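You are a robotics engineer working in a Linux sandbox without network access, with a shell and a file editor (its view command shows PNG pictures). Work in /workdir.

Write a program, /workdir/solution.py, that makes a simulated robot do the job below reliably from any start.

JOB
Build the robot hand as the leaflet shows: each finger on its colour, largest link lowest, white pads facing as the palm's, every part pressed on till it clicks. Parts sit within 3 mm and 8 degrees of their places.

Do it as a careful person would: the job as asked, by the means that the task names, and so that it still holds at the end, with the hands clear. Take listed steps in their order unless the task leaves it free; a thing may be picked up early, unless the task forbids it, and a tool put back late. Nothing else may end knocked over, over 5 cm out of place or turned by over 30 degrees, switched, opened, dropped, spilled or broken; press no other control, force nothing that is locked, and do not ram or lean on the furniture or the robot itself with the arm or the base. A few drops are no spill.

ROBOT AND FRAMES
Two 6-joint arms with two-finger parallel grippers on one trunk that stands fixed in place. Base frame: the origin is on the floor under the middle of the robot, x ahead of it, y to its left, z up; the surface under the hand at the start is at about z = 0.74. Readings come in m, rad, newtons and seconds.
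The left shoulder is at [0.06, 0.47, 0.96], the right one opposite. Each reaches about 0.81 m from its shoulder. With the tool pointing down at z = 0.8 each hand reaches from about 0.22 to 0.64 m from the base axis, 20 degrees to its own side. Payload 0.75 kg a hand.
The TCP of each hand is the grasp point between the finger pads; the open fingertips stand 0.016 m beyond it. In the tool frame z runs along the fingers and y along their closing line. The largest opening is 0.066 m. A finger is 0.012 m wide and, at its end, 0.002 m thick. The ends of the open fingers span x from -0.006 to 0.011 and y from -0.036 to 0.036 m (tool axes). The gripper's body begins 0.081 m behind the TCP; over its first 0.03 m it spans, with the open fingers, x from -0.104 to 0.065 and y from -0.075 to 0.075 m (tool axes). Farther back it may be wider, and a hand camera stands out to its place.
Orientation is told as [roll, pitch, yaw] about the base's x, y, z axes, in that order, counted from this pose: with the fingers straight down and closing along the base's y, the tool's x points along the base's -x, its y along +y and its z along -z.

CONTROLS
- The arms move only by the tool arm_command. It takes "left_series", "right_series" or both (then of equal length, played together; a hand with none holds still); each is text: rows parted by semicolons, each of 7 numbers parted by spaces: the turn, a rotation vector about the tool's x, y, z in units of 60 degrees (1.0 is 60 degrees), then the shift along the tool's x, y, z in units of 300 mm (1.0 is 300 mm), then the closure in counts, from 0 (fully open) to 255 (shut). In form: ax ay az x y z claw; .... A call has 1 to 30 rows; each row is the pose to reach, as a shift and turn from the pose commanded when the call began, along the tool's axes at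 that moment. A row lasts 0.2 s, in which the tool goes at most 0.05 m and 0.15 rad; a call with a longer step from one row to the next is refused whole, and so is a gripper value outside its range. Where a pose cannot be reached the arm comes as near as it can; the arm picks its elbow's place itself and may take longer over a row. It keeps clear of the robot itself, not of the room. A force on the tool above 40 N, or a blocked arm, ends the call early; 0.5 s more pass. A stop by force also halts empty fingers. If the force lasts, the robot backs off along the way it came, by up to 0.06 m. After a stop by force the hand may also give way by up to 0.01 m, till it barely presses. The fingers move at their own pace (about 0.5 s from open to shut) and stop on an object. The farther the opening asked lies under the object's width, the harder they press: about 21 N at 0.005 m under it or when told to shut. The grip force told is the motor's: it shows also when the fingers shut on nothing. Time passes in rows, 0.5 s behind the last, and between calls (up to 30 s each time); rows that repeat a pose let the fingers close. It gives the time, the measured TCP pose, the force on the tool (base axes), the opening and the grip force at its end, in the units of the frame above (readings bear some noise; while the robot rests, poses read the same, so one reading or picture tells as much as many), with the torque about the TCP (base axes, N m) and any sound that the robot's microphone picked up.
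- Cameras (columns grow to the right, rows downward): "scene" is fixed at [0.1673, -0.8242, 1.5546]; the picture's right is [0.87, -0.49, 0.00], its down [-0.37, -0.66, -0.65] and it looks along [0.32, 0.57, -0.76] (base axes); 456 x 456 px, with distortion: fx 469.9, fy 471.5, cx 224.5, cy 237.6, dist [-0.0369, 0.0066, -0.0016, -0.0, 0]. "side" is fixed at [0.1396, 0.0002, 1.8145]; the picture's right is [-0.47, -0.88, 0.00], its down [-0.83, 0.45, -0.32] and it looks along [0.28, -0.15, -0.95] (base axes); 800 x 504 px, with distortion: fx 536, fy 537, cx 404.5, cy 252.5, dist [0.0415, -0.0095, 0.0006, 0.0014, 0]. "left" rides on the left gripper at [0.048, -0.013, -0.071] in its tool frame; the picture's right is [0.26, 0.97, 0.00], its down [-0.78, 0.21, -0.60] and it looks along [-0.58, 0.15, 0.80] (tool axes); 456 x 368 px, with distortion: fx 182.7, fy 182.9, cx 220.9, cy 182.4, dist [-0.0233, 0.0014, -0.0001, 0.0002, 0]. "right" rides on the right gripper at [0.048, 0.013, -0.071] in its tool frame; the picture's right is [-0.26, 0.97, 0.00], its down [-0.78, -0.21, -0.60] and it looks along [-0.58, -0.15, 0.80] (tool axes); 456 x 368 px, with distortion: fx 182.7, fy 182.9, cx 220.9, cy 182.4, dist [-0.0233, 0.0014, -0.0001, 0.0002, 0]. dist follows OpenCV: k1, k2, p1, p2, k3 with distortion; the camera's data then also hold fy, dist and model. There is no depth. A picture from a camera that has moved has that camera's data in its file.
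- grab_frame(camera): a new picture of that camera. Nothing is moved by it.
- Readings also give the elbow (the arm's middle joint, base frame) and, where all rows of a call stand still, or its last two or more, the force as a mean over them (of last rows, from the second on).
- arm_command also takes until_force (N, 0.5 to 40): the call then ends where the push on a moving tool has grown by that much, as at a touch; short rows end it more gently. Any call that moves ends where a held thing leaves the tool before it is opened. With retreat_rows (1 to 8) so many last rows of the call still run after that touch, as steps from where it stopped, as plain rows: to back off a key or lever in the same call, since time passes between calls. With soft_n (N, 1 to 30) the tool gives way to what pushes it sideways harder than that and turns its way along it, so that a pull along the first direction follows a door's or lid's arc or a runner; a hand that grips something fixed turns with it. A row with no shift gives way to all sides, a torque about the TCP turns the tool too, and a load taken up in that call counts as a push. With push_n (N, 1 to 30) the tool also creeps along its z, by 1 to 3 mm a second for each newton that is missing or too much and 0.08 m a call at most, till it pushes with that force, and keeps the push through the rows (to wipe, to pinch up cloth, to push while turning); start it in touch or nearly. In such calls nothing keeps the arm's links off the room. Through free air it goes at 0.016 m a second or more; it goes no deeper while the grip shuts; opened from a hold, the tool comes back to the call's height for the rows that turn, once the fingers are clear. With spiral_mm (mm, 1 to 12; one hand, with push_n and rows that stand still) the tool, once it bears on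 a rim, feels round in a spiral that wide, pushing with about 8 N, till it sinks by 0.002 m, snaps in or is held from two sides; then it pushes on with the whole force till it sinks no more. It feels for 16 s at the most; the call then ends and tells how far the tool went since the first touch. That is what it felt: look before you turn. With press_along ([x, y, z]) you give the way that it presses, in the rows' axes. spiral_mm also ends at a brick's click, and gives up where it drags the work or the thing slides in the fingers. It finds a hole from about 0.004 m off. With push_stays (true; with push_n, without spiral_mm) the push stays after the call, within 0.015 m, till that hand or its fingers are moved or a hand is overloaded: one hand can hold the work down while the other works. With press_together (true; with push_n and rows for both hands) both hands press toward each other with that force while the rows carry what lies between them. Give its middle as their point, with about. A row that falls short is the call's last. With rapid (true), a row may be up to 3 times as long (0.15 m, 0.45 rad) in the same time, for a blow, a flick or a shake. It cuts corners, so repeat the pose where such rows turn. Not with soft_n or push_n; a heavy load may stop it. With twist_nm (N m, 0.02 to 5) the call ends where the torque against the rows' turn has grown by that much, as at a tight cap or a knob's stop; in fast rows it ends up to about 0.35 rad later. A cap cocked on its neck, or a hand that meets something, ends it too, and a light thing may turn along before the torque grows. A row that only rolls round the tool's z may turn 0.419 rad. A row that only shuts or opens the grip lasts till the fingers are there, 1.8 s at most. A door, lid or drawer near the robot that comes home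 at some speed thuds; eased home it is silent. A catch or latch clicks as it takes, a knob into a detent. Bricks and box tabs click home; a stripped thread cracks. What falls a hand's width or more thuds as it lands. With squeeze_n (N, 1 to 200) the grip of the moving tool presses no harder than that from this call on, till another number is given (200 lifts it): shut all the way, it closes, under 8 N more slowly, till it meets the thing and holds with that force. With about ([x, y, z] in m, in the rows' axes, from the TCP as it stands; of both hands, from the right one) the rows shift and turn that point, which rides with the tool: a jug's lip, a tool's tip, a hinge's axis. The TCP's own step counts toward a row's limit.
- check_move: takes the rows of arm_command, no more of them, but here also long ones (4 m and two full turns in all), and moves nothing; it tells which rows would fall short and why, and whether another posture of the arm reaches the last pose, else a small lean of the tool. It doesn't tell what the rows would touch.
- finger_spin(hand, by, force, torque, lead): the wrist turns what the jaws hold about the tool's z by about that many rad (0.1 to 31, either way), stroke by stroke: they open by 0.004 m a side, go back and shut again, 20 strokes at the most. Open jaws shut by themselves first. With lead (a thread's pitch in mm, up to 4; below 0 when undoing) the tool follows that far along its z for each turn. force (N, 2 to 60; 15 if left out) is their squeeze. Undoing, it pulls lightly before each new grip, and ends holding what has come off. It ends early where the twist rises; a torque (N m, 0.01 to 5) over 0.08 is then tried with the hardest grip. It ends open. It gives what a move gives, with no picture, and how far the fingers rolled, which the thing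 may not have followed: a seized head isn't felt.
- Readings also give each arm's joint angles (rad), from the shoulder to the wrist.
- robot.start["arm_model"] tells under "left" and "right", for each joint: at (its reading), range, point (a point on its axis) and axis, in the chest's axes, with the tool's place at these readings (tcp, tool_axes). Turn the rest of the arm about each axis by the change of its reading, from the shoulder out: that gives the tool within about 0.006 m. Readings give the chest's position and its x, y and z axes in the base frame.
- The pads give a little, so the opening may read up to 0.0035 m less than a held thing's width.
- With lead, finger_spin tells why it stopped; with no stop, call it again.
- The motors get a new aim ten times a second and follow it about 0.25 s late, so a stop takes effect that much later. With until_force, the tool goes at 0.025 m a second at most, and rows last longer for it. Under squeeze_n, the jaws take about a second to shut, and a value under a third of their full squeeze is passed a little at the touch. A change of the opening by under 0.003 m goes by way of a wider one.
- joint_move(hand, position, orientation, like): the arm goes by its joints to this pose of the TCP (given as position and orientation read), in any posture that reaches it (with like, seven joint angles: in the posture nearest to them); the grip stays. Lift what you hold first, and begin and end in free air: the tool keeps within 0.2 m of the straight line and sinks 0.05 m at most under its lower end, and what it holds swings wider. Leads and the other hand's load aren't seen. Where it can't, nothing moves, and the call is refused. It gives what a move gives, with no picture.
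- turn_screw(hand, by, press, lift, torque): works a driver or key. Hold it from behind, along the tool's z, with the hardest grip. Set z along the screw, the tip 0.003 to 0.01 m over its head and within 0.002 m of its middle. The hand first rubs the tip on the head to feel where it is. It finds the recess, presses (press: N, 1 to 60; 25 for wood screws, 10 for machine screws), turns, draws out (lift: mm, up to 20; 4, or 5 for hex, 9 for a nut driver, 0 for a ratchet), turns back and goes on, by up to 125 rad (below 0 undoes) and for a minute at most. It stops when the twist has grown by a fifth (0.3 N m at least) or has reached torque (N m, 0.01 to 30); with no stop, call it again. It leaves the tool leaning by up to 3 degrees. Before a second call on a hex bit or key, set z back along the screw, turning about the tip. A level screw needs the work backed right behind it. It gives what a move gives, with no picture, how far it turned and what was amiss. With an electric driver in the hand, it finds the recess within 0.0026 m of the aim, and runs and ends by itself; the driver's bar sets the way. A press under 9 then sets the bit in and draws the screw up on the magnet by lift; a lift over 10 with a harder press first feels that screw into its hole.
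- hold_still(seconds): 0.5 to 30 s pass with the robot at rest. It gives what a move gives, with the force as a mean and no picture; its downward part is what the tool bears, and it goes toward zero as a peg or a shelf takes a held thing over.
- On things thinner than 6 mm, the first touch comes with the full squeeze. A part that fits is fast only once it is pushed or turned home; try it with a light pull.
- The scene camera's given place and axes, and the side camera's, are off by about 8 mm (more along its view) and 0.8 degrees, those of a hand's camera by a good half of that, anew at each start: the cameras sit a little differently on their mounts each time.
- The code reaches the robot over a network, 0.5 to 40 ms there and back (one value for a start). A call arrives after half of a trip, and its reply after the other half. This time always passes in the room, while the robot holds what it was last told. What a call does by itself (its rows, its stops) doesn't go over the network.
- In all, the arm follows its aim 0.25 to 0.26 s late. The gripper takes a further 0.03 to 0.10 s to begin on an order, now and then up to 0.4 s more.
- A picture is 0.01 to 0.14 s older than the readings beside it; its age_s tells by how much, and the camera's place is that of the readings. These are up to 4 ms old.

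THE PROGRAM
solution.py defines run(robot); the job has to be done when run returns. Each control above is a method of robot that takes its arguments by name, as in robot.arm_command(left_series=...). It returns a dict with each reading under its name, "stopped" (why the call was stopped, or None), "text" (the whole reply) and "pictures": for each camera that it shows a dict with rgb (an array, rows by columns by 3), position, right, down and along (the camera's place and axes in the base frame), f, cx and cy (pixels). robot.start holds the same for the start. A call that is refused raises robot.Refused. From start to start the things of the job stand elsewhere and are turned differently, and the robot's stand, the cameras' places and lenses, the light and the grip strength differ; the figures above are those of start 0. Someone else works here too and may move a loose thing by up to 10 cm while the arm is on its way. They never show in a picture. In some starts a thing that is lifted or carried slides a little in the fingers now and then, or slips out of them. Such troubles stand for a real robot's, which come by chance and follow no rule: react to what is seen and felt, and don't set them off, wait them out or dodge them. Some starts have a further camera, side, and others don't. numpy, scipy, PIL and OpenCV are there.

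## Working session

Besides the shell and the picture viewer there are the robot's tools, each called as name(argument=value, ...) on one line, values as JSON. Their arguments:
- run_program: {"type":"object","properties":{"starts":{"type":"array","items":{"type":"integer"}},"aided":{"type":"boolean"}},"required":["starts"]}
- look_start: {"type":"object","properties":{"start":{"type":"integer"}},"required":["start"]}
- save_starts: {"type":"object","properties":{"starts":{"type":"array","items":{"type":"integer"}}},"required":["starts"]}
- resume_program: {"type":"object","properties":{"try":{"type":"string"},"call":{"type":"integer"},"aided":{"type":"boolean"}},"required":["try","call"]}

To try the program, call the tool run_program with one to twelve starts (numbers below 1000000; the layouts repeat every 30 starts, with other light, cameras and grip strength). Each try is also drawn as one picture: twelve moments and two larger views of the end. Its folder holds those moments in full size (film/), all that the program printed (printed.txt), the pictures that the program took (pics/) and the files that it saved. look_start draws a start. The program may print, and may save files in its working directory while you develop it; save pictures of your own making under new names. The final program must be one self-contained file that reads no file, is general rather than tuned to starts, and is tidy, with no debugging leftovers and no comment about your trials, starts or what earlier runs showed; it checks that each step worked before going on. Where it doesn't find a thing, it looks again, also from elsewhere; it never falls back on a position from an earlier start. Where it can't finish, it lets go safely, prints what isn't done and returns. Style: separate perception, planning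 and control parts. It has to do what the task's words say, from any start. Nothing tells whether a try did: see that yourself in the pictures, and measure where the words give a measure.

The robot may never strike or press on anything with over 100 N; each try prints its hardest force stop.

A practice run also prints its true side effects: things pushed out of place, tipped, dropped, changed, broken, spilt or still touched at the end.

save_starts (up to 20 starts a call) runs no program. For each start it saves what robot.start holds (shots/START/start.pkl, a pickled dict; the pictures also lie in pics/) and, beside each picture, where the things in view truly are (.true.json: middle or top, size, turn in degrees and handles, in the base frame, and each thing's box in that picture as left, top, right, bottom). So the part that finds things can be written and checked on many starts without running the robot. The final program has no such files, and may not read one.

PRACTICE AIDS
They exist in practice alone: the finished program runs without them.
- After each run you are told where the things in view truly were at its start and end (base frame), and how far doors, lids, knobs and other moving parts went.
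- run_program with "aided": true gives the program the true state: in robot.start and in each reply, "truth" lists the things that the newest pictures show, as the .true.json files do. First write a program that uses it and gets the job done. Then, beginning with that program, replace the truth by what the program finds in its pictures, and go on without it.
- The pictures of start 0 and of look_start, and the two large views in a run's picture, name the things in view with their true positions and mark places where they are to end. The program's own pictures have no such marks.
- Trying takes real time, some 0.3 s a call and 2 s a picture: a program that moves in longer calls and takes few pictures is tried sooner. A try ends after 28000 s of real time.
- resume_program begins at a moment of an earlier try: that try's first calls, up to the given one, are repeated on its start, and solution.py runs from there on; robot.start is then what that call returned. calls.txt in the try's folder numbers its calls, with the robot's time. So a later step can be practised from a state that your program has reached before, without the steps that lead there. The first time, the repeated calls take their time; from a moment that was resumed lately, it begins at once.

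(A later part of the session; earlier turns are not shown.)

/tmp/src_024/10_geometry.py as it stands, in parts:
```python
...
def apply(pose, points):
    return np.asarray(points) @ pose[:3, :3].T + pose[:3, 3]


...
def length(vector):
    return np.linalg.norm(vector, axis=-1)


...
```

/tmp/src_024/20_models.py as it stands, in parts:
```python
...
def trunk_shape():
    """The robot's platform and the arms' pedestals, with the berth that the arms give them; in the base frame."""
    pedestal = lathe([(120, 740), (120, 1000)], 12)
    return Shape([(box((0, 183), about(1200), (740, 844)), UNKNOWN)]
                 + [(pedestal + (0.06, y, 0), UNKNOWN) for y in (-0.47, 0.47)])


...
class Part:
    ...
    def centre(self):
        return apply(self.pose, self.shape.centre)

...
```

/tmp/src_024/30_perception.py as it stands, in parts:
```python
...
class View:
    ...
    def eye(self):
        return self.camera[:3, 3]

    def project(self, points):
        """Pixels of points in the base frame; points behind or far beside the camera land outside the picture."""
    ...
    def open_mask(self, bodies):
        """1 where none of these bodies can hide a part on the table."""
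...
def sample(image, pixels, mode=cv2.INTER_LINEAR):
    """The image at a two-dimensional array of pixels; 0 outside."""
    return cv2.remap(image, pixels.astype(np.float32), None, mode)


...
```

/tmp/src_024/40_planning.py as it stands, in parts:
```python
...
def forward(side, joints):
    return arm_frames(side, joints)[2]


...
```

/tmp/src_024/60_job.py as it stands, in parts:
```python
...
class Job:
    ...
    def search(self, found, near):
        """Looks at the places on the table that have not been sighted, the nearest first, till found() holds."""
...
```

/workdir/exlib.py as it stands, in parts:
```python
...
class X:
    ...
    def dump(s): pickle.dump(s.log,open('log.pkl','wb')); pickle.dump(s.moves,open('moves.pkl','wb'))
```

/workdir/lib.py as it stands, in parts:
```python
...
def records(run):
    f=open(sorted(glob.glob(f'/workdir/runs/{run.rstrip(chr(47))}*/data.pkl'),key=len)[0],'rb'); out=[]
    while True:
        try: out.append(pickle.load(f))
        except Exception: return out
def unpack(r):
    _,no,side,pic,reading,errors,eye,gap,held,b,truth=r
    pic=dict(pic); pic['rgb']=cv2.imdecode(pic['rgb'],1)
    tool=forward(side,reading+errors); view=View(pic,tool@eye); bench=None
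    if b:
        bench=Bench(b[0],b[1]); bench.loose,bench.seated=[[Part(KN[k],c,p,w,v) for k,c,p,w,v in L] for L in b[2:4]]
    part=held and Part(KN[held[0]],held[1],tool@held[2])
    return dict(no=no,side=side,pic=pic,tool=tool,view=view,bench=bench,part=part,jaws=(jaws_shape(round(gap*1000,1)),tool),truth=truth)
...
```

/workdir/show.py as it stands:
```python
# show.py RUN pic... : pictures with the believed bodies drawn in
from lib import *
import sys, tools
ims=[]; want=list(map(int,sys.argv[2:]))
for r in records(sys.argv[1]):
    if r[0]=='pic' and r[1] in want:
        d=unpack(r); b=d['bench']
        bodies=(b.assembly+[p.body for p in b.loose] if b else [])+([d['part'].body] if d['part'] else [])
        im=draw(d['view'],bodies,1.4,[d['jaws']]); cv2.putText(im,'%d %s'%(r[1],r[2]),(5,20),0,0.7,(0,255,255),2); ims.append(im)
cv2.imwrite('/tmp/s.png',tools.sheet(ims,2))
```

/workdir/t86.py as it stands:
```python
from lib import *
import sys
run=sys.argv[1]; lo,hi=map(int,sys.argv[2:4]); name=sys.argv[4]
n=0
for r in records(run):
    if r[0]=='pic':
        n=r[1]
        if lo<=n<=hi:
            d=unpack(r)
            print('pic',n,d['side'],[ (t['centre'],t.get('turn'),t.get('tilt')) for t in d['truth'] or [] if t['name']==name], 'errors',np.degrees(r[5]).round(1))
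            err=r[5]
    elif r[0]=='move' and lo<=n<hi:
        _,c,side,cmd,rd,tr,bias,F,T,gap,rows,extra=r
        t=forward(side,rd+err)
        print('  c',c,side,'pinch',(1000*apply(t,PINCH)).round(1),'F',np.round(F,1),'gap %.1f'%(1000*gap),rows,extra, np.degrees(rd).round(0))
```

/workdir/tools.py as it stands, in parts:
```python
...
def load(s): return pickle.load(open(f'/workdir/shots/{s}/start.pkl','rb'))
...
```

```bash
cd /workdir; python t66.py 024 023 | cut -c1-230; for r in 024_start305 024_start311 024_start303 024_start301; do echo == $r; grep -E "STEP|MISHAP|replanned|room|doubt|gone|END|studied" runs/$r/log.txt | grep -vE "final cost -?[01]" | cut -c1-170; done
```

```text
{'knuckle': (93, 98), 'long': (90, 96), 'short': (85, 91), 'fingertip': (78, 90)}
3_start302 c153 0 no  red knuckle right -180 tilt -30 h 27 None Fa [7.8 7.3] [-0.2  0.4 12.9] [ 3.   2.9 12.5] [ 1.7  2.4 12.3] 
3_start302 c159 1 OK  red knuckle right -180 tilt -30 h 27 None Fa [6.3 7.3] [-0.6 -0.6 16.4] [1.4 0.9 8.4] [1.4 1.  3.7] [ 1.6  1.2 -0.1] [ 1.8  1.6 -0.6]
3_start302 c288 0 no  red long right 0 tilt 42 h 21 0.83 Fa [-1.3 -1. ] [ 0.3 -0.  14.2] [ 2.2  1.7 11.5] [ 4.2  2.3 11.7] 
3_start302 c294 1 OK  red long right 0 tilt 42 h 21 0.83 Fa [ 0.9 -0.6] [-0.6  0.6 16.4] [0.6 0.5 9.2] [-0.1  0.5  3.6] [-0.8  0.   0.5] [-0.4 -0.4 -0.6]
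3_start302 c475 0 no  fingertip left -180 tilt 30 h 16 0.13 Fa [-0.3  0.2] [ 0.3 -1.1 13.9] [ 0.5 -2.4 12.7] [ 1.2 -3.1 13. ] 
3_start302 c481 1 OK  fingertip left -180 tilt 30 h 16 0.76 Fa [ 0.7 -1.4] [-1.   0.6 14.6] [0.7 0.2 8.1] [ 0.1 -0.1  5.1] [-0.7 -1.1  3.3] [-0.2 -0.5 -0.6]
3_start304 c230 0 no  red long right 90 tilt -15 h 27 0.96 Fa [-0.2  0.6] [ 0.4  0.1 17.6] [ 2.5  1.5 11.4] [ 4.5  3.7 12. ] 
3_start304 c236 1 OK  red long right 90 tilt -15 h 27 0.98 Fa [0.4 0.8] [ 0.6 -0.5 14.7] [ 0.9 -0.3  7.2] [1.  0.1 4.3] [ 1.1 -0.5 -0.7] [ 1.1 -0.5 -0.7]
3_start304 c324 0 no  green short left -180 tilt 42 h 19 0.75 Fa [ 1.1 -1.8] [-0.3  0.8 11.6] [ 0.9 -0.9 10.9] [ 0.9 -1.5 10.5] 
3_start304 c334 1 OK  green short left -180 tilt 42 h 19 0.38 Fa [ 6.2 -6.3] [ 1.9 -0.5 16.5] [-0.2 -0.3  9.1] [0.5 1.7 5.3] [1. 1. 5.] [ 0.6  0.7 -0. ]
3_start306 c78 0 no  yellow knuckle left 0 tilt -30 h 27 None Fa [-1.4  1.3] [-1.2  0.2 16.4] [ 2.9 -2.8 11.7] [ 5.5 -4.8 12.1] 
3_start306 c86 1 OK  yellow knuckle left 0 tilt -30 h 27 None Fa [ 0.6 -2.1] [ 0.4  0.1 16.2] [ 1.2 -0.4 10.1] [-0.4 -1.7  6. ] [-0.3 -1.8  3.2] [-0.2 -2.3 -0.6]
3_start306 c248 0 no  red long right 0 tilt 15 h 21 1.0 Fa [0.8 0.8] [ 0.7 -0.5 16.7] [-0.7  0.6  8.1] [0.4 1.7 7.7] 
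3_start306 c254 1 OK  red long right 0 tilt 15 h 21 0.95 Fa [4.9 7.3] [-0.5 -0.7 16.3] [1.5 0.3 7.7] [1.8 0.4 6.8] [1.9 0.4 3.9] [1.9 0.2 1.9]
3_start306 c403 0 no  fingertip left 0 tilt -15 h 12 0.94 Fa [ 5.2 -6.2] [ 0.7  0.1 15.4] [ 0.9 -0.5  8.9] [ 1.8 -2.3  8.5] 
3_start306 c409 1 no  fingertip left 0 tilt -15 h 12 0.79 Fa [ 4.1 -6.1] [-0.2  0.2 17.3] [-0.2 -1.3  8.1] [-0.3 -2.6  8. ] 
3_start306 c415 2 no  fingertip left 0 tilt -15 h 12 0.8 Fa [ 4.8 -7.1] [-0.1 -0.4 15.7] [ 1.4 -2.4 11.6] [ 3.  -4.5 11.6] 
3_start306 c449 0 no  fingertip right -180 tilt -15 h 16 0.87 Fa [3.4 4.8] [ 0.9 -0.6 18.2] [ 1.2 -0.3  9.9] [ 2.1  1.7 10.4] 
3_start306 c455 1 no  fingertip right -180 tilt -15 h 16 0.8 Fa [1.8 1. ] [-0.1  0.6 14.3] [-1.  -0.1  8.3] [0.5 0.5 7.4] 
3_start306 c461 2 no  fingertip right -180 tilt -15 h 16 0.87 Fa [1.  0.6] [-0.8 -0.3 13.7] [ 0.2  1.2 13.2] [ 2.   3.1 13.6] 
3_start306 c467 3 no  fingertip right -180 tilt -15 h 16 0.83 Fa [2.3 4.2] [-1.  -0.6 21. ] [0.7 3.2 9.9] [ 2.5  4.7 10.3] 
3_start306 c473 4 OK  fingertip right -180 tilt -15 h 16 0.81 Fa [4.6 7.1] [-1.  -0.2 16.3] [ 1.  -0.2  8.1] [1.8 0.7 6.7] [ 5.7 -1.3  3.8] [ 1.3 -2.1 -1.4]
3_start308 c368 0 no  fingertip left -180 tilt 15 h 12 0.79 Fa [-0.6  0.2] [ 0.6 -0.7 15.4] [-0.1 -1.8 12.4] [ 0.1 -3.1 12.3] 
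3_start308 c374 1 no  fingertip left -180 tilt 15 h 12 0.65 Fa [ 1.  -1.9] [-0.9  0.6 15.4] [ 1.2 -1.5 10. ] [ 1.3 -2.6 10.4] 
3_start308 c380 2 OK  fingertip left -180 tilt 15 h 12 0.77 Fa [ 3.6 -3.1] [-0.  -1.  20.4] [ 0.6 -0.8  5. ] [ 3.  -0.4  4.9] [ 2.7 -0.3  3.7] [ 0.4 -2.9 -0.1]
3_start312 c258 0 no  blue short left -180 tilt 42 h 14 0.69 Fa [ 1.2 -2.8] [-1.2 -0.2 14.1] [-0.4 -2.2 10.4] [ 0.5 -3.5 10.1] 
3_start312 c264 1 OK  blue short left -180 tilt 42 h 14 0.65 Fa [ 0.2 -0.5] [-0.7  0.2 16.2] [ 0.8 -0.6  8.4] [ 0.4 -0.8  5. ] [-0.1  0.6  0.1] [-0.1  0.1 -0.4]
3_start312 c450 0 no  fingertip left -180 tilt 15 h 16 0.88 Fa [ 2.3 -2.4] [-1.   0.3 15.6] [0.2 0.2 7.9] [-0.5 -3.8  7.8] 
3_start312 c456 1 OK  fingertip left -180 tilt 15 h 16 0.92 Fa [ 1.2 -1. ] [-0.5  0.6 15.8] [ 0.8 -0.5 10.3] [ 0.3 -3.5  9.3] [ 1.5 -5.7  7.8] [ 1.7 -0.3  2. ]
3_start314 c125 0 no  green knuckle left -180 tilt 42 h 27 None Fa [-3.8  4.9] [-1.1  1.4 14.7] [ 2.2 -1.3 11.1] [ 2.9 -2.5 10.6] 
3_start314 c135 1 no  green knuckle left -180 tilt 42 h 27 None Fa [0.6 0.5] [-0.6 -0.7 15.9] [ 0.2 -2.2 11. ] [ 1.3 -3.4 10.9] 
3_start314 c143 2 no  green knuckle left -180 tilt 42 h 27 None Fa [0.4 0.1] [ 0.1  1.1 14.6] [-0.7 -0.5  9.5] [-0.7 -0.6  9.1] 
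3_start314 c149 3 no  green knuckle left -180 tilt 42 h 27 None Fa [ 0.7 -1.1] [ 0.3  0.4 14.6] [ 1.3 -1.4 11.7] [ 2.5 -2.1 11.7] 
3_start314 c155 4 no  green knuckle left -180 tilt 42 h 27 None Fa [ 0.4 -1.2] [-0.1 -0.9 18. ] [ 1.1 -3.1 10.6] [ 1.4 -3.5 10.4] 
3_start318 c344 0 no  fingertip left -180 tilt 15 h 12 0.77 Fa [ 4.7 -4.5] [ 0.7 -0.8 16.7] [-0.  -1.1 11.2] [ 3.1 -0.3 10.8] 
3_start318 c350 1 OK  fingertip left -180 tilt 15 h 12 0.82 Fa [ 0.8 -0.4] [ 0.7 -0.5 15.7] [ 0.3 -1.   6.7] [ 0.1 -1.7  5. ] [-1.4 -0.6 -0.5] [-0.3  0.9 -0.7]
3_start320 c203 0 no  red knuckle left -180 tilt 52 h 27 None Fa [ 0.1 -0.5] [ 0.9 -0.4 16.4] [ 2.7 -2.2 11.9] [ 2.9 -2.4 11.8] 
3_start320 c249 0 no  yellow long right 0 tilt 15 h 27 1.0 Fa [0.8 1.9] [-0.2  0.2 13.4] [ 0.9  3.2 11.2] [ 8.2  2.5 11.7] 
3_start320 c259 1 no  yellow long right 0 tilt 15 h 27 0.99 Fa [7.  7.3] [-0.1  1.7 16.1] [-0.5  0.8  8.2] [1.6 1.7 7.4] 
3_start320 c267 2 no  yellow long right 0 tilt 15 h 27 1.0 Fa [5.8 7.1] [ 1.1 -0.4 16.8] [ 1.3  1.3 13.3] [ 5.3  3.4 13.6] 
3_start320 c275 3 no  yellow long right 0 tilt 15 h 27 0.93 Fa [6.9 8.4] [ 0.4 -0.9 16.3] [0.6 0.8 9.8] [3.  3.7 9.4] 
3_start320 c281 4 OK  yellow long right 0 tilt 15 h 27 0.62 Fa [-0.3 -0.4] [-0.6 -0.  15.5] [-0.5  2.   4.9] [-1.7  4.8  4.5] [-1.5  5.4  4.2] [-1.8  1.8 -2.7]
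3_start322 c423 0 no  fingertip left -180 tilt 30 h 16 0.63 Fa [ 0.3 -1.1] [ 0.2  0.7 12.7] [ 0.7 -0.3 11.5] [ 1.5 -1.1 11.5] 
3_start322 c429 1 OK  fingertip left -180 tilt 30 h 16 0.96 Fa [ 0.7 -0.8] [ 0.   0.1 15.5] [ 0.6 -1.2  7.5] [ 0.1 -2.4  4.6] [ 1.  -2.8  4. ] [ 1.  -1.9 -0.5]
4_start301 c229 0 no  green long right -180 tilt -15 h 21 0.73 Fa [-0.2  0.1] [-0.1  0.6 15.4] [0.2 0.  8.6] [0.2 0.3 7.7] 
4_start301 c235 1 no  green long right -180 tilt -15 h 21 0.78 Fa [4.7 3.9] [ 1.1  0.1 18.3] [ 1.6  1.2 14.6] [ 3.2  4.1 14.9] 
4_start301 c243 2 OK  green long right -180 tilt -15 h 21 0.77 Fa [4.8 5.5] [-0.3 -0.2 16.1] [0.6 1.1 6.7] [0.7 0.8 4. ] [1.1 1.6 0. ] [ 1.1  1.5 -0.9]
4_start301 c353 0 no  green short left -180 tilt 42 h 14 0.8 Fa [ 0.4 -0.2] [ 0.6 -0.3 15.4] [ 0.9 -0.7 10.7] [ 2.1 -0.1 10.5] 
4_start301 c363 1 OK  green short left -180 tilt 42 h 14 0.72 Fa [ 1.8 -0.2] [-0.1  0.  12.5] [-0.1 -0.6  8. ] [-0.3 -1.5  3.9] [ 0.2 -1.   3.5] [ 0.  -0.5 -0.5]
4_start303 c334 0 no  blue short right -180 tilt -42 h 14 0.91 Fa [1.1 0.2] [-0.3  0.7 15.7] [ 1.2  1.9 12.6] [ 2.5  2.8 13.1] 
4_start303 c340 1 OK  blue short right -180 tilt -42 h 14 0.93 Fa [ 0.4 -0.2] [-0.6  0.5 15.6] [-0.1  1.   8.1] [-0.6  1.4  4.1] [-0.3  1.6  3.7] [-0.1  1.7 -0.2]
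4_start303 c380 0 no  red short right 0 tilt 42 h 14 0.75 Fa [1.9 0.9] [-0.4  0.2 13.2] [0.7 1.7 9.3] [2.9 1.9 9.7] 
4_start303 c386 1 OK  red short right 0 tilt 42 h 14 0.45 Fa [2.6 1.1] [-0.8  0.6 14.5] [ 0.3 -0.3  7.9] [ 0.2 -0.4  4.4] [0.4 0.  3.8] [ 0.1  0.7 -0.6]
4_start303 c462 0 no  fingertip left 0 tilt -30 h 16 0.79 Fa [ 6.3 -6.1] [ 0.4 -0.3 17.4] [ 0.2 -0.5  8.9] [ 1.3 -1.   7.9] 
4_start303 c468 1 no  fingertip left 0 tilt -30 h 16 0.79 Fa [ 6.1 -6.2] [ 0.4  0.5 16.5] [ 0.  -0.9 13.6] [ 2.5 -1.3 14.2] 
4_start303 c474 2 OK  fingertip left 0 tilt -30 h 16 0.8 Fa [ 5.3 -6.1] [-0.2 -0.7 17.4] [-0.2 -0.7  7.6] [ 0.9 -2.1  6.7] [ 0.6 -1.8  3.3] [ 1.1 -2.1 -0.7]
4_start311 c441 0 no  fingertip right 0 tilt -0 h 12 0.77 Fa [5. 6.] [-0.1  0.3 16.3] [ 0.5 -0.2  8.5] [1.8 1.  7.9] 
4_start311 c447 1 OK  fingertip right 0 tilt -0 h 12 0.79 Fa [5.8 4.9] [-0.7 -0.6 14.9] [-0.6  0.3 10.6] [2.5 0.6 9.3] [2.  1.6 7.5] [0.3 2.3 3.7]
4_start311 c467 0 no  fingertip right -180 tilt 15 h 12 0.53 Fa [6.  7.2] [-0.  -1.2 13. ] [ 0.5 -0.2  7.5] [0.2 3.3 7. ] 
4_start311 c473 1 no  fingertip right -180 tilt 15 h 12 0.28 Fa [5.1 6.7] [-0.3  0.2 17.4] [-0.4  0.1  9.9] [0.5 2.2 8.6] [0.8 3.2 7.8] 
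4_start311 c482 2 no  fingertip right -180 tilt 15 h 12 0.83 Fa [4.6 6.4] [-0.6 -0.6 14.8] [-0.3  0.8 13.4] [-2.1  6.4 13.1] 
4_start311 c488 3 no  fingertip right -180 tilt 15 h 12 0.3 Fa [2.8 4. ] [-0.2  0.1 18.5] [ 1.5 -1.  11.2] [ 3.5  1.7 11.3] 
4_start311 c494 4 no  fingertip right -180 tilt 15 h 12 0.59 Fa [6.6 7.2] [-0.4 -0.  15.4] [ 0.6 -0.2  8.6] [0.  4.1 8.5] 
4_start313 c379 0 no  red short right 0 tilt 15 h 14 0.95 Fa [7.2 5.7] [ 0.1  0.4 15.4] [ 0.7  2.  10.2] [1.9 2.7 9.6] 
4_start313 c387 1 no  red short right 0 tilt 15 h 14 0.67 Fa [8.4 6.8] [ 0.  -0.3 17.1] [0.4 0.9 8.1] [0.9 1.5 7.2] 
4_start313 c393 2 OK  red short right 0 tilt 15 h 14 0.72 Fa [7.7 5.7] [-0.2  0.9 16.5] [-1.1  1.6 11.1] [-1.6  1.1  7.3] [-2.6  1.2  2.6] [-2.4  1.3  2.5]
4_start315 c134 0 no  green knuckle left 0 tilt -15 h 27 None Fa [-0.1  0.3] [ 0.7 -0.4 18.1] [ 1.3 -1.4 10.9] [ 1.2 -1.3 10.6] 
4_start315 c140 1 OK  green knuckle left 0 tilt -15 h 27 None Fa [0.  0.7] [ 0.6 -0.8 14.3] [ 0.4 -1.6  6.4] [ 0.4 -1.7  4.5] [ 0.5 -1.6  1.2] [ 0.5 -1.5  1. ]
4_start315 c419 0 no  fingertip left -90 tilt 15 h 12 0.69 Fa [ 5.3 -6.8] [-1.  -0.4 15.5] [-0.4  0.   9.1] [ 0.8 -2.2  8.4] 
4_start315 c425 1 no  fingertip left -90 tilt 15 h 12 0.79 Fa [ 4.8 -6.6] [-0.   0.2 16.3] [1.9 0.5 7.7] [ 1.6 -0.6  7.1] 
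4_start315 c431 2 OK  fingertip left -90 tilt 15 h 12 0.81 Fa [ 1.3 -1.8] [ 0.4  0.9 15.6] [ 1.8 -0.6 15.3] [ 4.1 -0.3 13.6] [ 1.1 -1.2  8.9] [2.  2.2 4.5]
4_start319 c304 0 no  fingertip right 0 tilt 30 h 16 0.69 Fa [0.3 0.2] [-0.7  0.2 15.6] [ 0.9  1.6 10.5] [ 2.7  4.  11.1] 
4_start319 c310 1 OK  fingertip right 0 tilt 30 h 16 0.17 Fa [ 0.9 -0.1] [ 0.4 -0.4 15.8] [-0.2  1.5  6.3] [0.1 2.2 4. ] [-0.7  1.7 -0.6] [-0.5  0.1 -1.1]
4_start321 c222 0 no  red long right 90 tilt -30 h 27 0.98 Fa [5.7 8.4] [-0.3 -0.4 15.1] [0.2 0.5 8.7] [0.1 1.6 8.8] 
4_start321 c228 1 no  red long right 90 tilt -30 h 27 0.92 Fa [0.8 1.2] [ 0.2  0.2 14.7] [ 2.2 -0.4 13.1] [ 2.6  2.6 13.2] 
4_start321 c238 2 no  red long right 90 tilt -30 h 27 0.91 Fa [0.5 1.1] [-0.2  1.4 14.7] [ 1.5  0.9 10.4] [-6.9 11.9 10.3] 
4_start321 c244 3 OK  red long right 90 tilt -30 h 27 0.95 Fa [5.3 6.3] [ 1.   0.3 19.1] [2.2 0.1 5.4] [2.2 0.4 4.9] [ 1.6 -0.4 -0.4] [ 1.9 -0.2 -0.5]
== 024_start305
 355 164.1 c57 p24 room yellow short link [563.  -60.1 758. ] inf 18.66
 371 171.5 c60 p25 STEP yellow short link right relay cost 3.5 face 90 tilt -30 h 14 [564.9 -61.4 756.6]  upright [  0.  -57.3 -57.7 -73.5]
 389 184.7 c67 p26 replanned (False, np.float64(4.014119737729261))
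 411 201.9 c76 p28 STEP yellow knuckle right final cost 2.6 face -90 tilt -30 h 35 [274.2 165.2 768.7]  upright [  0. -90. -90. -90.]
 497 283.7 c121 p32 STEP green knuckle left relay cost 2.8 face -90 tilt -15 h 27 [453.1 107.  767.7]  upright [  0.  -90.  -69.7 -90. ]
 511 298.1 c130 p33 MISHAP the part does not come down on the table
 522 304.7 c135 p34 replanned (False, np.float64(3.627533195553701))
 639 402.6 c187 p40 MISHAP the jaws did not meet the part's width
 661 409.3 c192 p41 gone yellow long link [ 474.2 -343.4  762.9] 16.53
 749 425.4 c196 p43 studied yellow long link [ 392.2 -295.1  762.4] True [  0.  -80.  -60.5 -80. ]
 968 609.2 c298 p54 doubt blue short link False True 0.94
 990 618.5 c302 p56 studied blue short link [271.3 105.3 758.8] True [  0.  -32.  -16.5 -26.1]
1041 659.9 c323 p59 STEP green short link left relay cost 2.4 face 90 tilt -0 h 14 [357.9 308.8 756.9]  upright [  0.  -59.3 -31.8 -43.1]
1358 863.8 c428 p74 STEP fingertip left final cost 2.1 face 0 tilt -42 h 16 [331.3 192.1 754.7]  upright [0. 0. 0. 0.]
1370 874.5 c434 p74 MISHAP stopped in row 10 (left hand): the held thing left the tool; the commanded pose is now the measured one
1381 882.4 c439 p75 STEP fingertip left final cost 2.4 face 0 tilt -42 h 16 [574.4 162.9 755.6]  upright [0. 0. 0. 0.]
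1427 920.2 c458 p77 gone fingertip [796.5 245.3 755. ] 0.51
1449 939.9 c472 p84 gone fingertip [794.4 245.6 755. ] 0.55
1457 946.7 c476 p86 gone fingertip [806.5 336.8 755. ] 0.19
1475 963.3 c488 p92 gone fingertip [789.8 240.5 755. ] 0.73
1497 982.9 c502 p99 gone fingertip [794.6 244.7 755. ] 0.50
1501 985.3 c504 p100 gone fingertip [802.5 335.8 755. ] 0.42
1524 1006.6 c518 p107 gone fingertip [794.6 235.  755. ] 0.60
1545 1027.2 c530 p113 gone fingertip [791.9 241.5 755. ] 0.59
1566 1046.6 c544 p120 gone fingertip [796.1 245.3 755. ] 0.48
1573 1053.2 c548 p122 gone fingertip [808.  332.4 755. ] 0.19
1591 1069.8 c558 p127 studied fingertip [790.9 254.9 755.4] True [0. 0. 0. 0.]
1596 1075.5 c562 p129 gone fingertip [790.9 254.9 755.4] 0.18
1613 1091.3 c572 p134 gone fingertip [796.1 232.6 755. ] 0.67
1632 1109.4 c584 p140 gone fingertip [793.  241.2 755. ] 0.54
1665 1139.1 c604 p150 studied fingertip [289.  102.5 753.9] True [0. 0. 0. 0.]
1755 1216.0 c632 p155 END cpu 282
== 024_start311
 329 122.6 c43 p17 room yellow short link [543.8 -85.2 758. ] inf 4.32
 356 164.3 c47 p18 STEP yellow short link right relay cost 4.2 face 90 tilt -15 h 19 [544.3 -82.2 757.7]  upright [  0.  -30.9 -34.8 -49.9]
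 393 189.4 c62 p20 STEP yellow knuckle left relay cost 2.6 face -180 tilt -0 h 27 [333.4 169.6 768. ]  upright [  0.  -90.  -79.5 -90. ]
 434 227.7 c84 p23 replanned (True, np.float64(0.029042396732428602))
 507 290.1 c122 p28 replanned (True, np.float64(0.01909012413173834))
 606 384.4 c178 p34 MISHAP the jaws did not meet the part's width
 635 390.3 c183 p35 gone blue long link [ 467.5 -528.   762.6] 15.77
 728 434.6 c189 p38 studied blue long link [ 526.5 -579.1  764. ] True [  0.  -80.  -56.5 -80. ]
 774 466.6 c197 p39 MISHAP stopped in row 19 (right hand): the held thing left the tool; the commanded pose is now the measured one
 833 488.8 c208 p43 studied blue long link [ 539.4 -385.   763.7] True [  0.  -80.  -55.2 -80. ]
1016 632.1 c286 p52 STEP blue short link right final cost 2.4 face 0 tilt -30 h 14 [455.6  97.6 758. ]  upright [  0.  -55.5 -53.2 -68. ]
1044 649.3 c294 p53 replanned (False, np.float64(4.485707649102103))
1126 708.0 c323 p57 STEP green short link left relay cost 2.9 face -180 tilt -15 h 14 [558.8 165.2 757.1]  upright [  0.  -61.2 -39.3 -36.1]
1220 775.5 c361 p61 STEP red short link right relay cost 3.0 face 90 tilt 15 h 14 [ 510.7 -245.   757.9]  upright [  0.  -68.1 -51.  -68. ]
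1556 1002.0 c499 p79 replanned (False, np.float64(5.248006334377154))
1813 1228.8 c585 p96 END cpu 332
== 024_start303
 300 111.2 c43 p17 gone blue long link [ 500.3 -166.9  763.5] 3.54
 404 198.4 c76 p29 room fingertip [634.3 -16.1 755. ] inf 10.35
 423 208.0 c80 p31 STEP fingertip right relay cost 9.9 face 14 tilt -47 h 14 [638.  -17.5 756.2] ASKEW [-0.24, 0.97, 0.0] upright [0. 0. 0. 0.]
 458 239.2 c95 p33 STEP yellow knuckle left relay cost 3.4 face 90 tilt -0 h 27 [523.  460.9 769.3]  upright [  0. -90. -90. -90.]
 554 325.4 c146 p39 STEP green knuckle right relay cost 3.6 face 0 tilt -0 h 27 [357.5  -0.8 767.6]  upright [  0.  -90.  -68.8 -90. ]
 686 441.4 c218 p47 STEP blue long link right relay cost 3.9 face -90 tilt -15 h 27 [ 497.  -165.   762.7]  upright [  0.  -90.  -27.6 -90. ]
 869 582.7 c292 p55 STEP yellow short link left relay cost 2.7 face 0 tilt -0 h 14 [519.  198.8 757.5]  upright [  0.  -38.6 -38.7 -74.3]
 926 635.9 c325 p59 STEP blue short link right final cost 2.1 face -180 tilt -42 h 14 [344.5 143.2 757.6]  upright [  0.  -66.  -48.5 -45.6]
1099 772.9 c402 p67 MISHAP stopped in row 11 (right hand): the held thing left the tool; the commanded pose is now the measured one
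1372 941.4 c487 p78 studied fingertip [386.8 -80.  754.7] True [0. 0. 0. 0.]
1472 1017.4 c516 p83 END cpu 214
== 024_start301
 344 147.1 c44 p18 room fingertip [574.7 -91.1 755. ] inf 4.96
 406 178.5 c52 p22 room fingertip [573.2 -87.4 755.2] inf 26.74
 420 189.5 c55 p23 STEP fingertip right relay cost 5.2 face -180 tilt 15 h 16 [572.9 -89.6 754.6]  upright [0. 0. 0. 0.]
 455 219.0 c70 p25 STEP yellow knuckle left relay cost 2.7 face 90 tilt -0 h 27 [503.6 142.9 767.8]  upright [  0. -90. -90. -90.]
 800 527.2 c253 p43 STEP red long link right relay cost 6.3 face -180 tilt 42 h 21 [ 563.9 -139.2  763.3]  upright [  0.  -90.  -58.7 -90. ]
 878 593.4 c287 p47 STEP yellow short link right relay cost 3.6 face 90 tilt 30 h 14 [ 626.2 -118.9  757.6]  upright [  0.  -56.6 -49.3 -63.6]
1008 690.3 c341 p53 STEP green short link left final cost 2.0 face -180 tilt 42 h 14 [409.   74.4 757.1]  upright [  0.  -56.  -30.6 -70.8]
1430 968.4 c499 p96 STEP fingertip right final cost 2.0 face 0 tilt 30 h 12 [ 474.2 -196.5  754.7]  upright [0. 0. 0. 0.]
1556 1078.2 c556 p107 END cpu 219
```

```bash
cd /workdir; cat > t89.py <<'E'
# probes: true height over the final clicked pose, for the states after 'on peg' and each press
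from lib import *
import sys,re,glob
np.set_printoptions(linewidth=220,suppress=True,precision=1)
def vecs(l): return [np.array([float(x) for x in m.split()]) for m in re.findall(r'\[([-\d. ]+)\]',l)]
out=[]
for f in sorted(sum([glob.glob(f'runs/{r}*/log.txt') for r in sys.argv[1:]],[])):
    run=f.split('/')[1]; R=records(run); pos={}; err={}; held=None
    for r in R:
        if r[0]=='pic': err[r[2]]=r[5]; held=r[8] and r[8][2]
        if r[0]=='move' and held is not None and r[2] in err:
            pos[r[1]]=(forward(r[2],r[4]+err[r[2]]),held,r[7])
    steps=[]
    for l in open(f):
        if 'STEP' in l or 'replanned' in l: steps.append(dict(run=run,step=l.split('STEP ')[-1].split(' [')[0],probes=[]))
        c=re.search(r' c(\d+) ',l)
        if '  above' in l: steps[-1]['probes'].append([])
        if steps and steps[-1]['probes'] and ('  above' in l or 'on peg' in l or ' press ' in l or 'flatten' in l) and 'pressed' not in l:
            steps[-1]['probes'][-1].append((int(c[1]),vecs(l),'flatten' in l))
    for s in steps:
        if s['probes'] and s['probes'][-1][-1][2]:
            T,h,_=pos[s['probes'][-1][-1][0]]; foot=h[:3,3]; end=apply(T,foot)
            for i,p in enumerate(s['probes']):
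                out.append((run,s['step'],i,p[-1][2],[(1000*(apply(pos[c][0],foot)-end),v[0],v[2]) for c,v,_ in p],p[0][0]))
pickle.dump(out,open('/tmp/probes.pkl','wb'))
E
OMP_NUM_THREADS=1 python t89.py 023 024; cat > t90.py <<'E'
import pickle,numpy as np,re
np.set_printoptions(linewidth=220,suppress=True,precision=1)
O=pickle.load(open('/tmp/probes.pkl','rb'))
for run,step,i,ok,seq,c in O:
    if not ok:
        print(run[2:],c,i,re.sub(r'final cost \S+ |link |face ','',step)[:40].ljust(40),'est %.1f %.1f'%(seq[1][1][2],seq[-1][1][2]),'true',seq[1][0],seq[-1][0],'Fz %.0f %.0f %.0f'%(seq[0][2][2],seq[1][2][2],seq[-1][2][2]),len(seq))
e=np.array([seq[-1][1][2] for *_,i,ok,seq,c in O if ok and i==0]); print('est z at the end',np.percentile(e,[1,5,25,50,75,95,99]))
E
python t90.py
```

```text
3_start302 153 0 red knuckle right -180 tilt -30 h 27     est 12.5 12.3 true [ 3.1  3.  11.3] [ 1.8  2.5 11.1] Fz -1 4 14 3
3_start302 288 0 red long right 0 tilt 42 h 21            est 11.5 11.7 true [ 2.6  0.6 10.9] [ 4.7  1.2 11.1] Fz 0 9 6 3
3_start302 475 0 fingertip left -180 tilt 30 h 16         est 12.7 13.0 true [-0.7 -2.  10.8] [ 0.1 -2.7 11.1] Fz 2 4 7 3
3_start304 230 0  651 443.5 c226 p43 replanned (True, np. est 11.4 12.0 true [ 3.4  1.8 10.7] [ 5.4  4.1 11.2] Fz 2 13 5 3
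3_start304 324 0 green short left -180 tilt 42 h 19       est 10.9 10.5 true [ 1.3  3.1 10.9] [ 1.3  2.5 10.5] Fz 1 4 14 3
3_start306 78 0 yellow knuckle left 0 tilt -30 h 27      est 11.7 12.1 true [ 3.  -2.5 10.7] [ 5.7 -4.5 11.1] Fz 1 10 2 3
3_start306 248 0 red long right 0 tilt 15 h 21            est 8.1 7.7 true [-0.8 -0.4  9. ] [0.4 0.6 8.6] Fz 1 2 3 3
3_start306 449 0 fingertip right -180 tilt -15 h 16       est 9.9 10.4 true [ 1.2 -4.  11.5] [ 2.1 -2.  12. ] Fz 1 6 2 3
3_start306 455 1 fingertip right -180 tilt -15 h 16       est 8.3 7.4 true [-1.1 -1.3  9.8] [ 0.4 -0.7  8.9] Fz 1 1 2 3
3_start306 461 2 fingertip right -180 tilt -15 h 16       est 13.2 13.6 true [ 1.2  2.5 11.6] [ 2.9  4.4 12. ] Fz 2 5 6 3
3_start306 467 3 fingertip right -180 tilt -15 h 16       est 9.9 10.3 true [-1.3  2.6 11.4] [ 0.5  4.1 11.9] Fz 2 15 2 3
3_start308 368 0 fingertip left -180 tilt 15 h 12         est 12.4 12.3 true [ 0.3  3.2 10.7] [ 0.4  1.9 10.7] Fz 1 4 2 3
3_start308 374 1 fingertip left -180 tilt 15 h 12         est 10.0 10.4 true [ 3.2  3.4 10.1] [ 3.2  2.2 10.6] Fz 0 12 2 3
3_start312 258 0 blue short left -180 tilt 42 h 14        est 10.4 10.1 true [-1.2  2.4 11.2] [-0.3  1.1 10.9] Fz 2 5 11 3
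3_start312 450 0 fingertip left -180 tilt 15 h 16         est 7.9 7.8 true [-1.2  3.3  8.7] [-1.9 -0.7  8.5] Fz -2 2 3 3
3_start318 344 0 fingertip left -180 tilt 15 h 12         est 11.2 10.8 true [-6.6 -1.1 11.6] [-3.5 -0.3 11.2] Fz 1 4 6 3
3_start320 249 0 yellow long right 0 tilt 15 h 27         est 11.2 11.7 true [ 1.4 -2.4 13.6] [ 8.6 -3.2 14.1] Fz 2 2 5 3
3_start320 259 1 yellow long right 0 tilt 15 h 27         est 8.2 7.4 true [-1.1 -5.5 11.7] [ 0.9 -4.5 10.9] Fz 1 1 4 3
3_start320 267 2 yellow long right 0 tilt 15 h 27         est 13.3 13.6 true [ 3.4 -5.7 13.7] [ 7.5 -3.6 14. ] Fz -0 6 5 3
3_start320 275 3 yellow long right 0 tilt 15 h 27         est 9.8 9.4 true [ 0.8 -2.4 13.3] [ 3.2  0.5 12.9] Fz -1 2 6 3
3_start322 423 0 fingertip left -180 tilt 30 h 16         est 11.5 11.5 true [-6.4  3.3 11. ] [-5.7  2.5 11. ] Fz 1 2 7 3
4_start301 229 0 green long right -180 tilt -15 h 21      est 8.6 7.7 true [0.3 0.3 7.8] [0.3 0.6 6.9] Fz 2 2 4 3
4_start301 235 1 green long right -180 tilt -15 h 21      est 14.6 14.9 true [ 2.1  4.7 11.1] [ 3.7  7.5 11.4] Fz -0 16 6 3
4_start301 353 0 green short left -180 tilt 42 h 14       est 10.7 10.5 true [ 0.5  3.6 11.2] [ 1.8  4.2 11. ] Fz 1 1 3 3
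4_start303 334 0 blue short right -180 tilt -42 h 14      est 12.6 13.1 true [ 1.7  3.6 10.9] [ 3.1  4.6 11.4] Fz 2 11 3 3
4_start303 380 0 red short right 0 tilt 42 h 14           est 9.3 9.7 true [ 0.7 -3.1 10.7] [ 2.8 -2.8 11.1] Fz 2 8 8 3
4_start303 462 0 fingertip left 0 tilt -30 h 16           est 8.9 7.9 true [-2.7  0.3  8.3] [-1.6 -0.2  7.4] Fz 1 3 1 3
4_start303 468 1 fingertip left 0 tilt -30 h 16           est 13.6 14.2 true [-0.3 -2.7 10.7] [ 2.2 -3.1 11.2] Fz 1 3 7 3
4_start311 441 0 fingertip right 0 tilt -0 h 12           est 8.5 7.9 true [-2.2 -1.8  7.4] [-0.9 -0.7  6.8] Fz 1 3 4 3
4_start313 379 0 red short right 0 tilt 15 h 14           est 10.2 9.6 true [ 2.   3.3 11.6] [ 3.2  4.  11. ] Fz 1 1 8 3
4_start313 387 1 red short right 0 tilt 15 h 14           est 8.1 7.2 true [1.  0.6 8.6] [1.4 1.2 7.7] Fz 1 2 3 3
4_start315 134 0 green knuckle left 0 tilt -15 h 27       est 10.9 10.6 true [ 1.3 -1.   9.8] [ 1.3 -1.   9.5] Fz 0 11 10 3
4_start315 419 0 fingertip left -90 tilt 15 h 12          est 9.1 8.4 true [-0.8  1.1  8.6] [ 0.5 -1.1  8. ] Fz 0 2 3 3
4_start315 425 1 fingertip left -90 tilt 15 h 12          est 7.7 7.1 true [ 1.2 -0.6  5.2] [ 0.8 -1.7  4.6] Fz 2 9 4 3
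4_start319 304 0 fingertip right 0 tilt 30 h 16           est 10.5 11.1 true [ 2.  6. 11.] [ 3.8  8.4 11.6] Fz 1 14 11 3
4_start321 222 0 red long right 90 tilt -30 h 27          est 8.7 8.8 true [0.  0.3 8.4] [-0.1  1.3  8.4] Fz 1 1 1 3
4_start321 228 1 red long right 90 tilt -30 h 27          est 13.1 13.2 true [ 5.2 -0.1 11.1] [ 5.6  3.  11.2] Fz 1 3 4 3
4_start321 238 2 red long right 90 tilt -30 h 27          est 10.4 10.3 true [ 2.   3.  11.1] [-6.4 14.1 11. ] Fz 1 1 7 3
est z at the end [-1.9 -1.5 -0.6  0.   0.5  1.1  1.8]
```

```bash
cd /workdir; cat > t91.py <<'E'
from lib import *
import sys
np.set_printoptions(linewidth=220,suppress=True,precision=1)
run=sys.argv[1]; lo,hi=map(int,sys.argv[2:4]); P=np.array(list(map(float,sys.argv[4:7])))
for r in records(run):
    if r[0]=='pic' and lo<=r[1]<=hi:
        d=unpack(r); v=d['view']; b=d['bench']
        T=[(t['centre'],t.get('tilt')) for t in d['truth'] or [] if t['name']=='fingertip' and t['centre'][2]<0.8]
        mask=v.open_mask([d['jaws']]+b.fixtures+[(trunk_shape(),np.eye(4))])
        px=v.project(P)
        print(r[1],d['side'][0],'eye',1000*v.eye,'d %.0f'%(1000*length(P-v.eye)),px.round(),sample(mask,px[None,None])[0,0],T,[(str(p)[:5],(1000*p.centre[:2]).round().tolist(),round(p.weight,1)) for p in b.loose])
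E
OMP_NUM_THREADS=1 python t91.py 024_start305 74 92 0.285 0.105 0.755 | cut -c1-260
```

```text
74 l eye [335.9 109.7 841.7] d 101 [465. -96.] 0.0 [([0.568, 0.171, 0.755], 0), ([0.325, 0.195, 0.755], 0)] [('finge', [573.0, 162.0], np.float64(12.2)), ('finge', [332.0, 198.0], np.float64(4.5)), ('finge', [796.0, 245.0], np.float64(1.0))]
75 l eye [520.1  93.9 843.3] d 251 [570.  57.] 0.0 [([0.568, 0.171, 0.755], 0), ([0.283, 0.104, 0.755], 0)] [('finge', [573.0, 162.0], np.float64(3.6)), ('finge', [796.0, 245.0], np.float64(1.0))]
76 l eye [ 371.8  -47.2 1030.7] d 327 [ 315. -176.] 0.0 [([0.283, 0.104, 0.755], 0)] [('finge', [796.0, 245.0], np.float64(1.0))]
77 l eye [685.8 409.5 905.8] d 525 [591. 183.] 0.0 [([0.283, 0.104, 0.755], 0)] [('finge', [796.0, 245.0], np.float64(1.0))]
78 l eye [572.3 291.  985.6] d 413 [536. -12.] 0.0 [([0.283, 0.104, 0.755], 0)] []
79 l eye [529.1 211.2 985.1] d 352 [536. -13.] 0.0 [([0.283, 0.104, 0.755], 0)] []
80 l eye [423.8 384.2 986.1] d 388 [ 213. -188.] 0.0 [([0.283, 0.104, 0.755], 0)] []
81 l eye [582.1  74.4 983.1] d 376 [531. 341.] 0.0 [([0.283, 0.104, 0.755], 0)] []
82 l eye [445.5 138.2 985.7] d 283 [538.  -9.] 0.0 [([0.283, 0.104, 0.755], 0)] []
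83 l eye [288.2 326.6 986.6] d 321 [ 119. -102.] 0.0 [([0.283, 0.104, 0.755], 0)] []
84 l eye [683.7 412.9 904. ] d 525 [591. 182.] 0.0 [([0.283, 0.104, 0.755], 0)] [('finge', [807.0, 337.0], np.float64(0.8)), ('finge', [794.0, 246.0], np.float64(1.1))]
85 l eye [676.6 490.  904.1] d 569 [591. 179.] 0.0 [([0.283, 0.104, 0.755], 0)] [('finge', [807.0, 337.0], np.float64(0.8))]
86 l eye [635.  239.5 911.7] d 406 [532. -20.] 0.0 [([0.283, 0.104, 0.755], 0)] [('finge', [807.0, 337.0], np.float64(0.4))]
87 l eye [573.  375.6 985.7] d 458 [ 311. -177.] 0.0 [([0.283, 0.104, 0.755], 0)] []
88 l eye [575.6 247.2 986.5] d 398 [ 339. -169.] 0.0 [([0.283, 0.104, 0.755], 0)] []
89 l eye [430.  302.6 987.3] d 338 [   1. -115.] 0.0 [([0.283, 0.104, 0.755], 0)] []
90 l eye [483.4 214.5 986. ] d 324 [  58. -150.] 0.0 [([0.283, 0.104, 0.755], 0)] []
91 l eye [413.2 228.4 985.4] d 291 [-67. -50.] 0.0 [([0.283, 0.104, 0.755], 0)] []
92 l eye [680.4 408.8 907. ] d 521 [591. 183.] 0.0 [([0.283, 0.104, 0.755], 0)] [('finge', [790.0, 241.0], np.float64(1.5))]
```

```bash
cd /workdir; awk '$1>=490 && $1<=560' runs/024_start305/log.txt | cut -c1-200;  OMP_NUM_THREADS=1 python t86.py 024_start305 33 35 "green knuckle"; OMP_NUM_THREADS=1 python show.py 024_start305 32 33 34 35
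```

```text
 497 283.7 c121 p32 examine green knuckle [   0.  -298.6 -113.1 -366.4] [   0.  -129.9  -19.7 -114.5] [98.9 30.9 67.  33.9]
 497 283.7 c121 p32 STEP green knuckle left relay cost 2.8 face -90 tilt -15 h 27 [453.1 107.  767.7]  upright [  0.  -90.  -69.7 -90. ]
 501 288.7 c124 p32    grip [-1.3  0.2 -2. ] [ 0.   0.1 -0.1] F [ 1.1 -0.7  0.8]
 507 294.6 c128 p33 in hand 0.92 [ 0.8  0.2 -1.7] [-0.2 -0.6 -0.1] gap 34.1
 511 298.1 c130 p33    down [ 3.2 -4.7 10.3] [-1.1 -0.5  0.3] F [-3.2  8.1 12.9]
 511 298.1 c130 p33 MISHAP the part does not come down on the table
 521 304.7 c135 p34 in hand 0.90 [ 2.7 -0.  10.2] [-0.1  0.4 -0.2] gap 34.1
 522 304.7 c135 p34 replanned (False, np.float64(3.627533195553701))
 529 307.5 c137 p35 in hand 0.89 [-0.1 -0.   0.1] [0.1 0.  0.1] gap 34.1
 535 312.7 c139 p35    down [ 1.4 -2.7  0.6] [-0.5 -0.2  0.1] F [-2.8  4.   3.5]
 549 323.8 c145 p36 examine green knuckle [   0.  -144.5  -86.5 -170.2] [   0.   -86.4  -21.6 -121. ] [97.9 32.2 78.4 26.4]
 549 323.8 c145 p36 STEP green knuckle right final cost -0.0 face 0 tilt -15 h 27 [390.5  37.8 767.3]  upright [  0.  -90.  -71.6 -90. ]
 552 329.7 c148 p36    grip [-0.6 -1.8 -2.5] [-0.5  0.4  0.1] F [-2.6 -2.3  1.6]
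pic 33 left [([0.266, -0.077, 0.836], None, 1)] errors [-2.6  0.6 -0.7  4.4 -3.  -0.6]
  c 129 left pinch [270.5 -81.  773.3] F [ 1.1 -1.4  1.2] gap 34.1 5 [] [-65.  50.  65. -11.  56.  27.]
  c 130 left pinch [272.9 -86.  773.1] F [-3.2  8.1 12.9] gap 34.1 5 [] [-65.  50.  64. -11.  55.  27.]
  c 131 left pinch [272.9 -86.2 773.1] F [-3.1  7.9 13. ] gap 34.1 2 [] [-65.  50.  64. -11.  55.  27.]
  c 132 left pinch [272.8 -85.6 812.1] F [ 0.4 -0.7 -3.4] gap 34.1 5 [] [-65.  47.  63. -11.  59.  26.]
  c 134 left pinch [392.   40.2 828.9] F [ 0.8 -0.6  1. ] gap 34.1 12 [] [-52.  36.  80.   3.  55. -28.]
pic 34 left [([0.385, 0.046, 0.824], None, 1)] errors [-2.6  0.6 -0.7  4.4 -3.  -0.6]
  c 136 left pinch [390.9  38.6 839.8] F [ 0.6 -0.1 -2. ] gap 34.1 2 [] [-52.  35.  79.   3.  56. -28.]
pic 35 left [([0.385, 0.045, 0.835], None, 1)] errors [-2.6  0.6 -0.7  4.4 -3.  -0.6]
```

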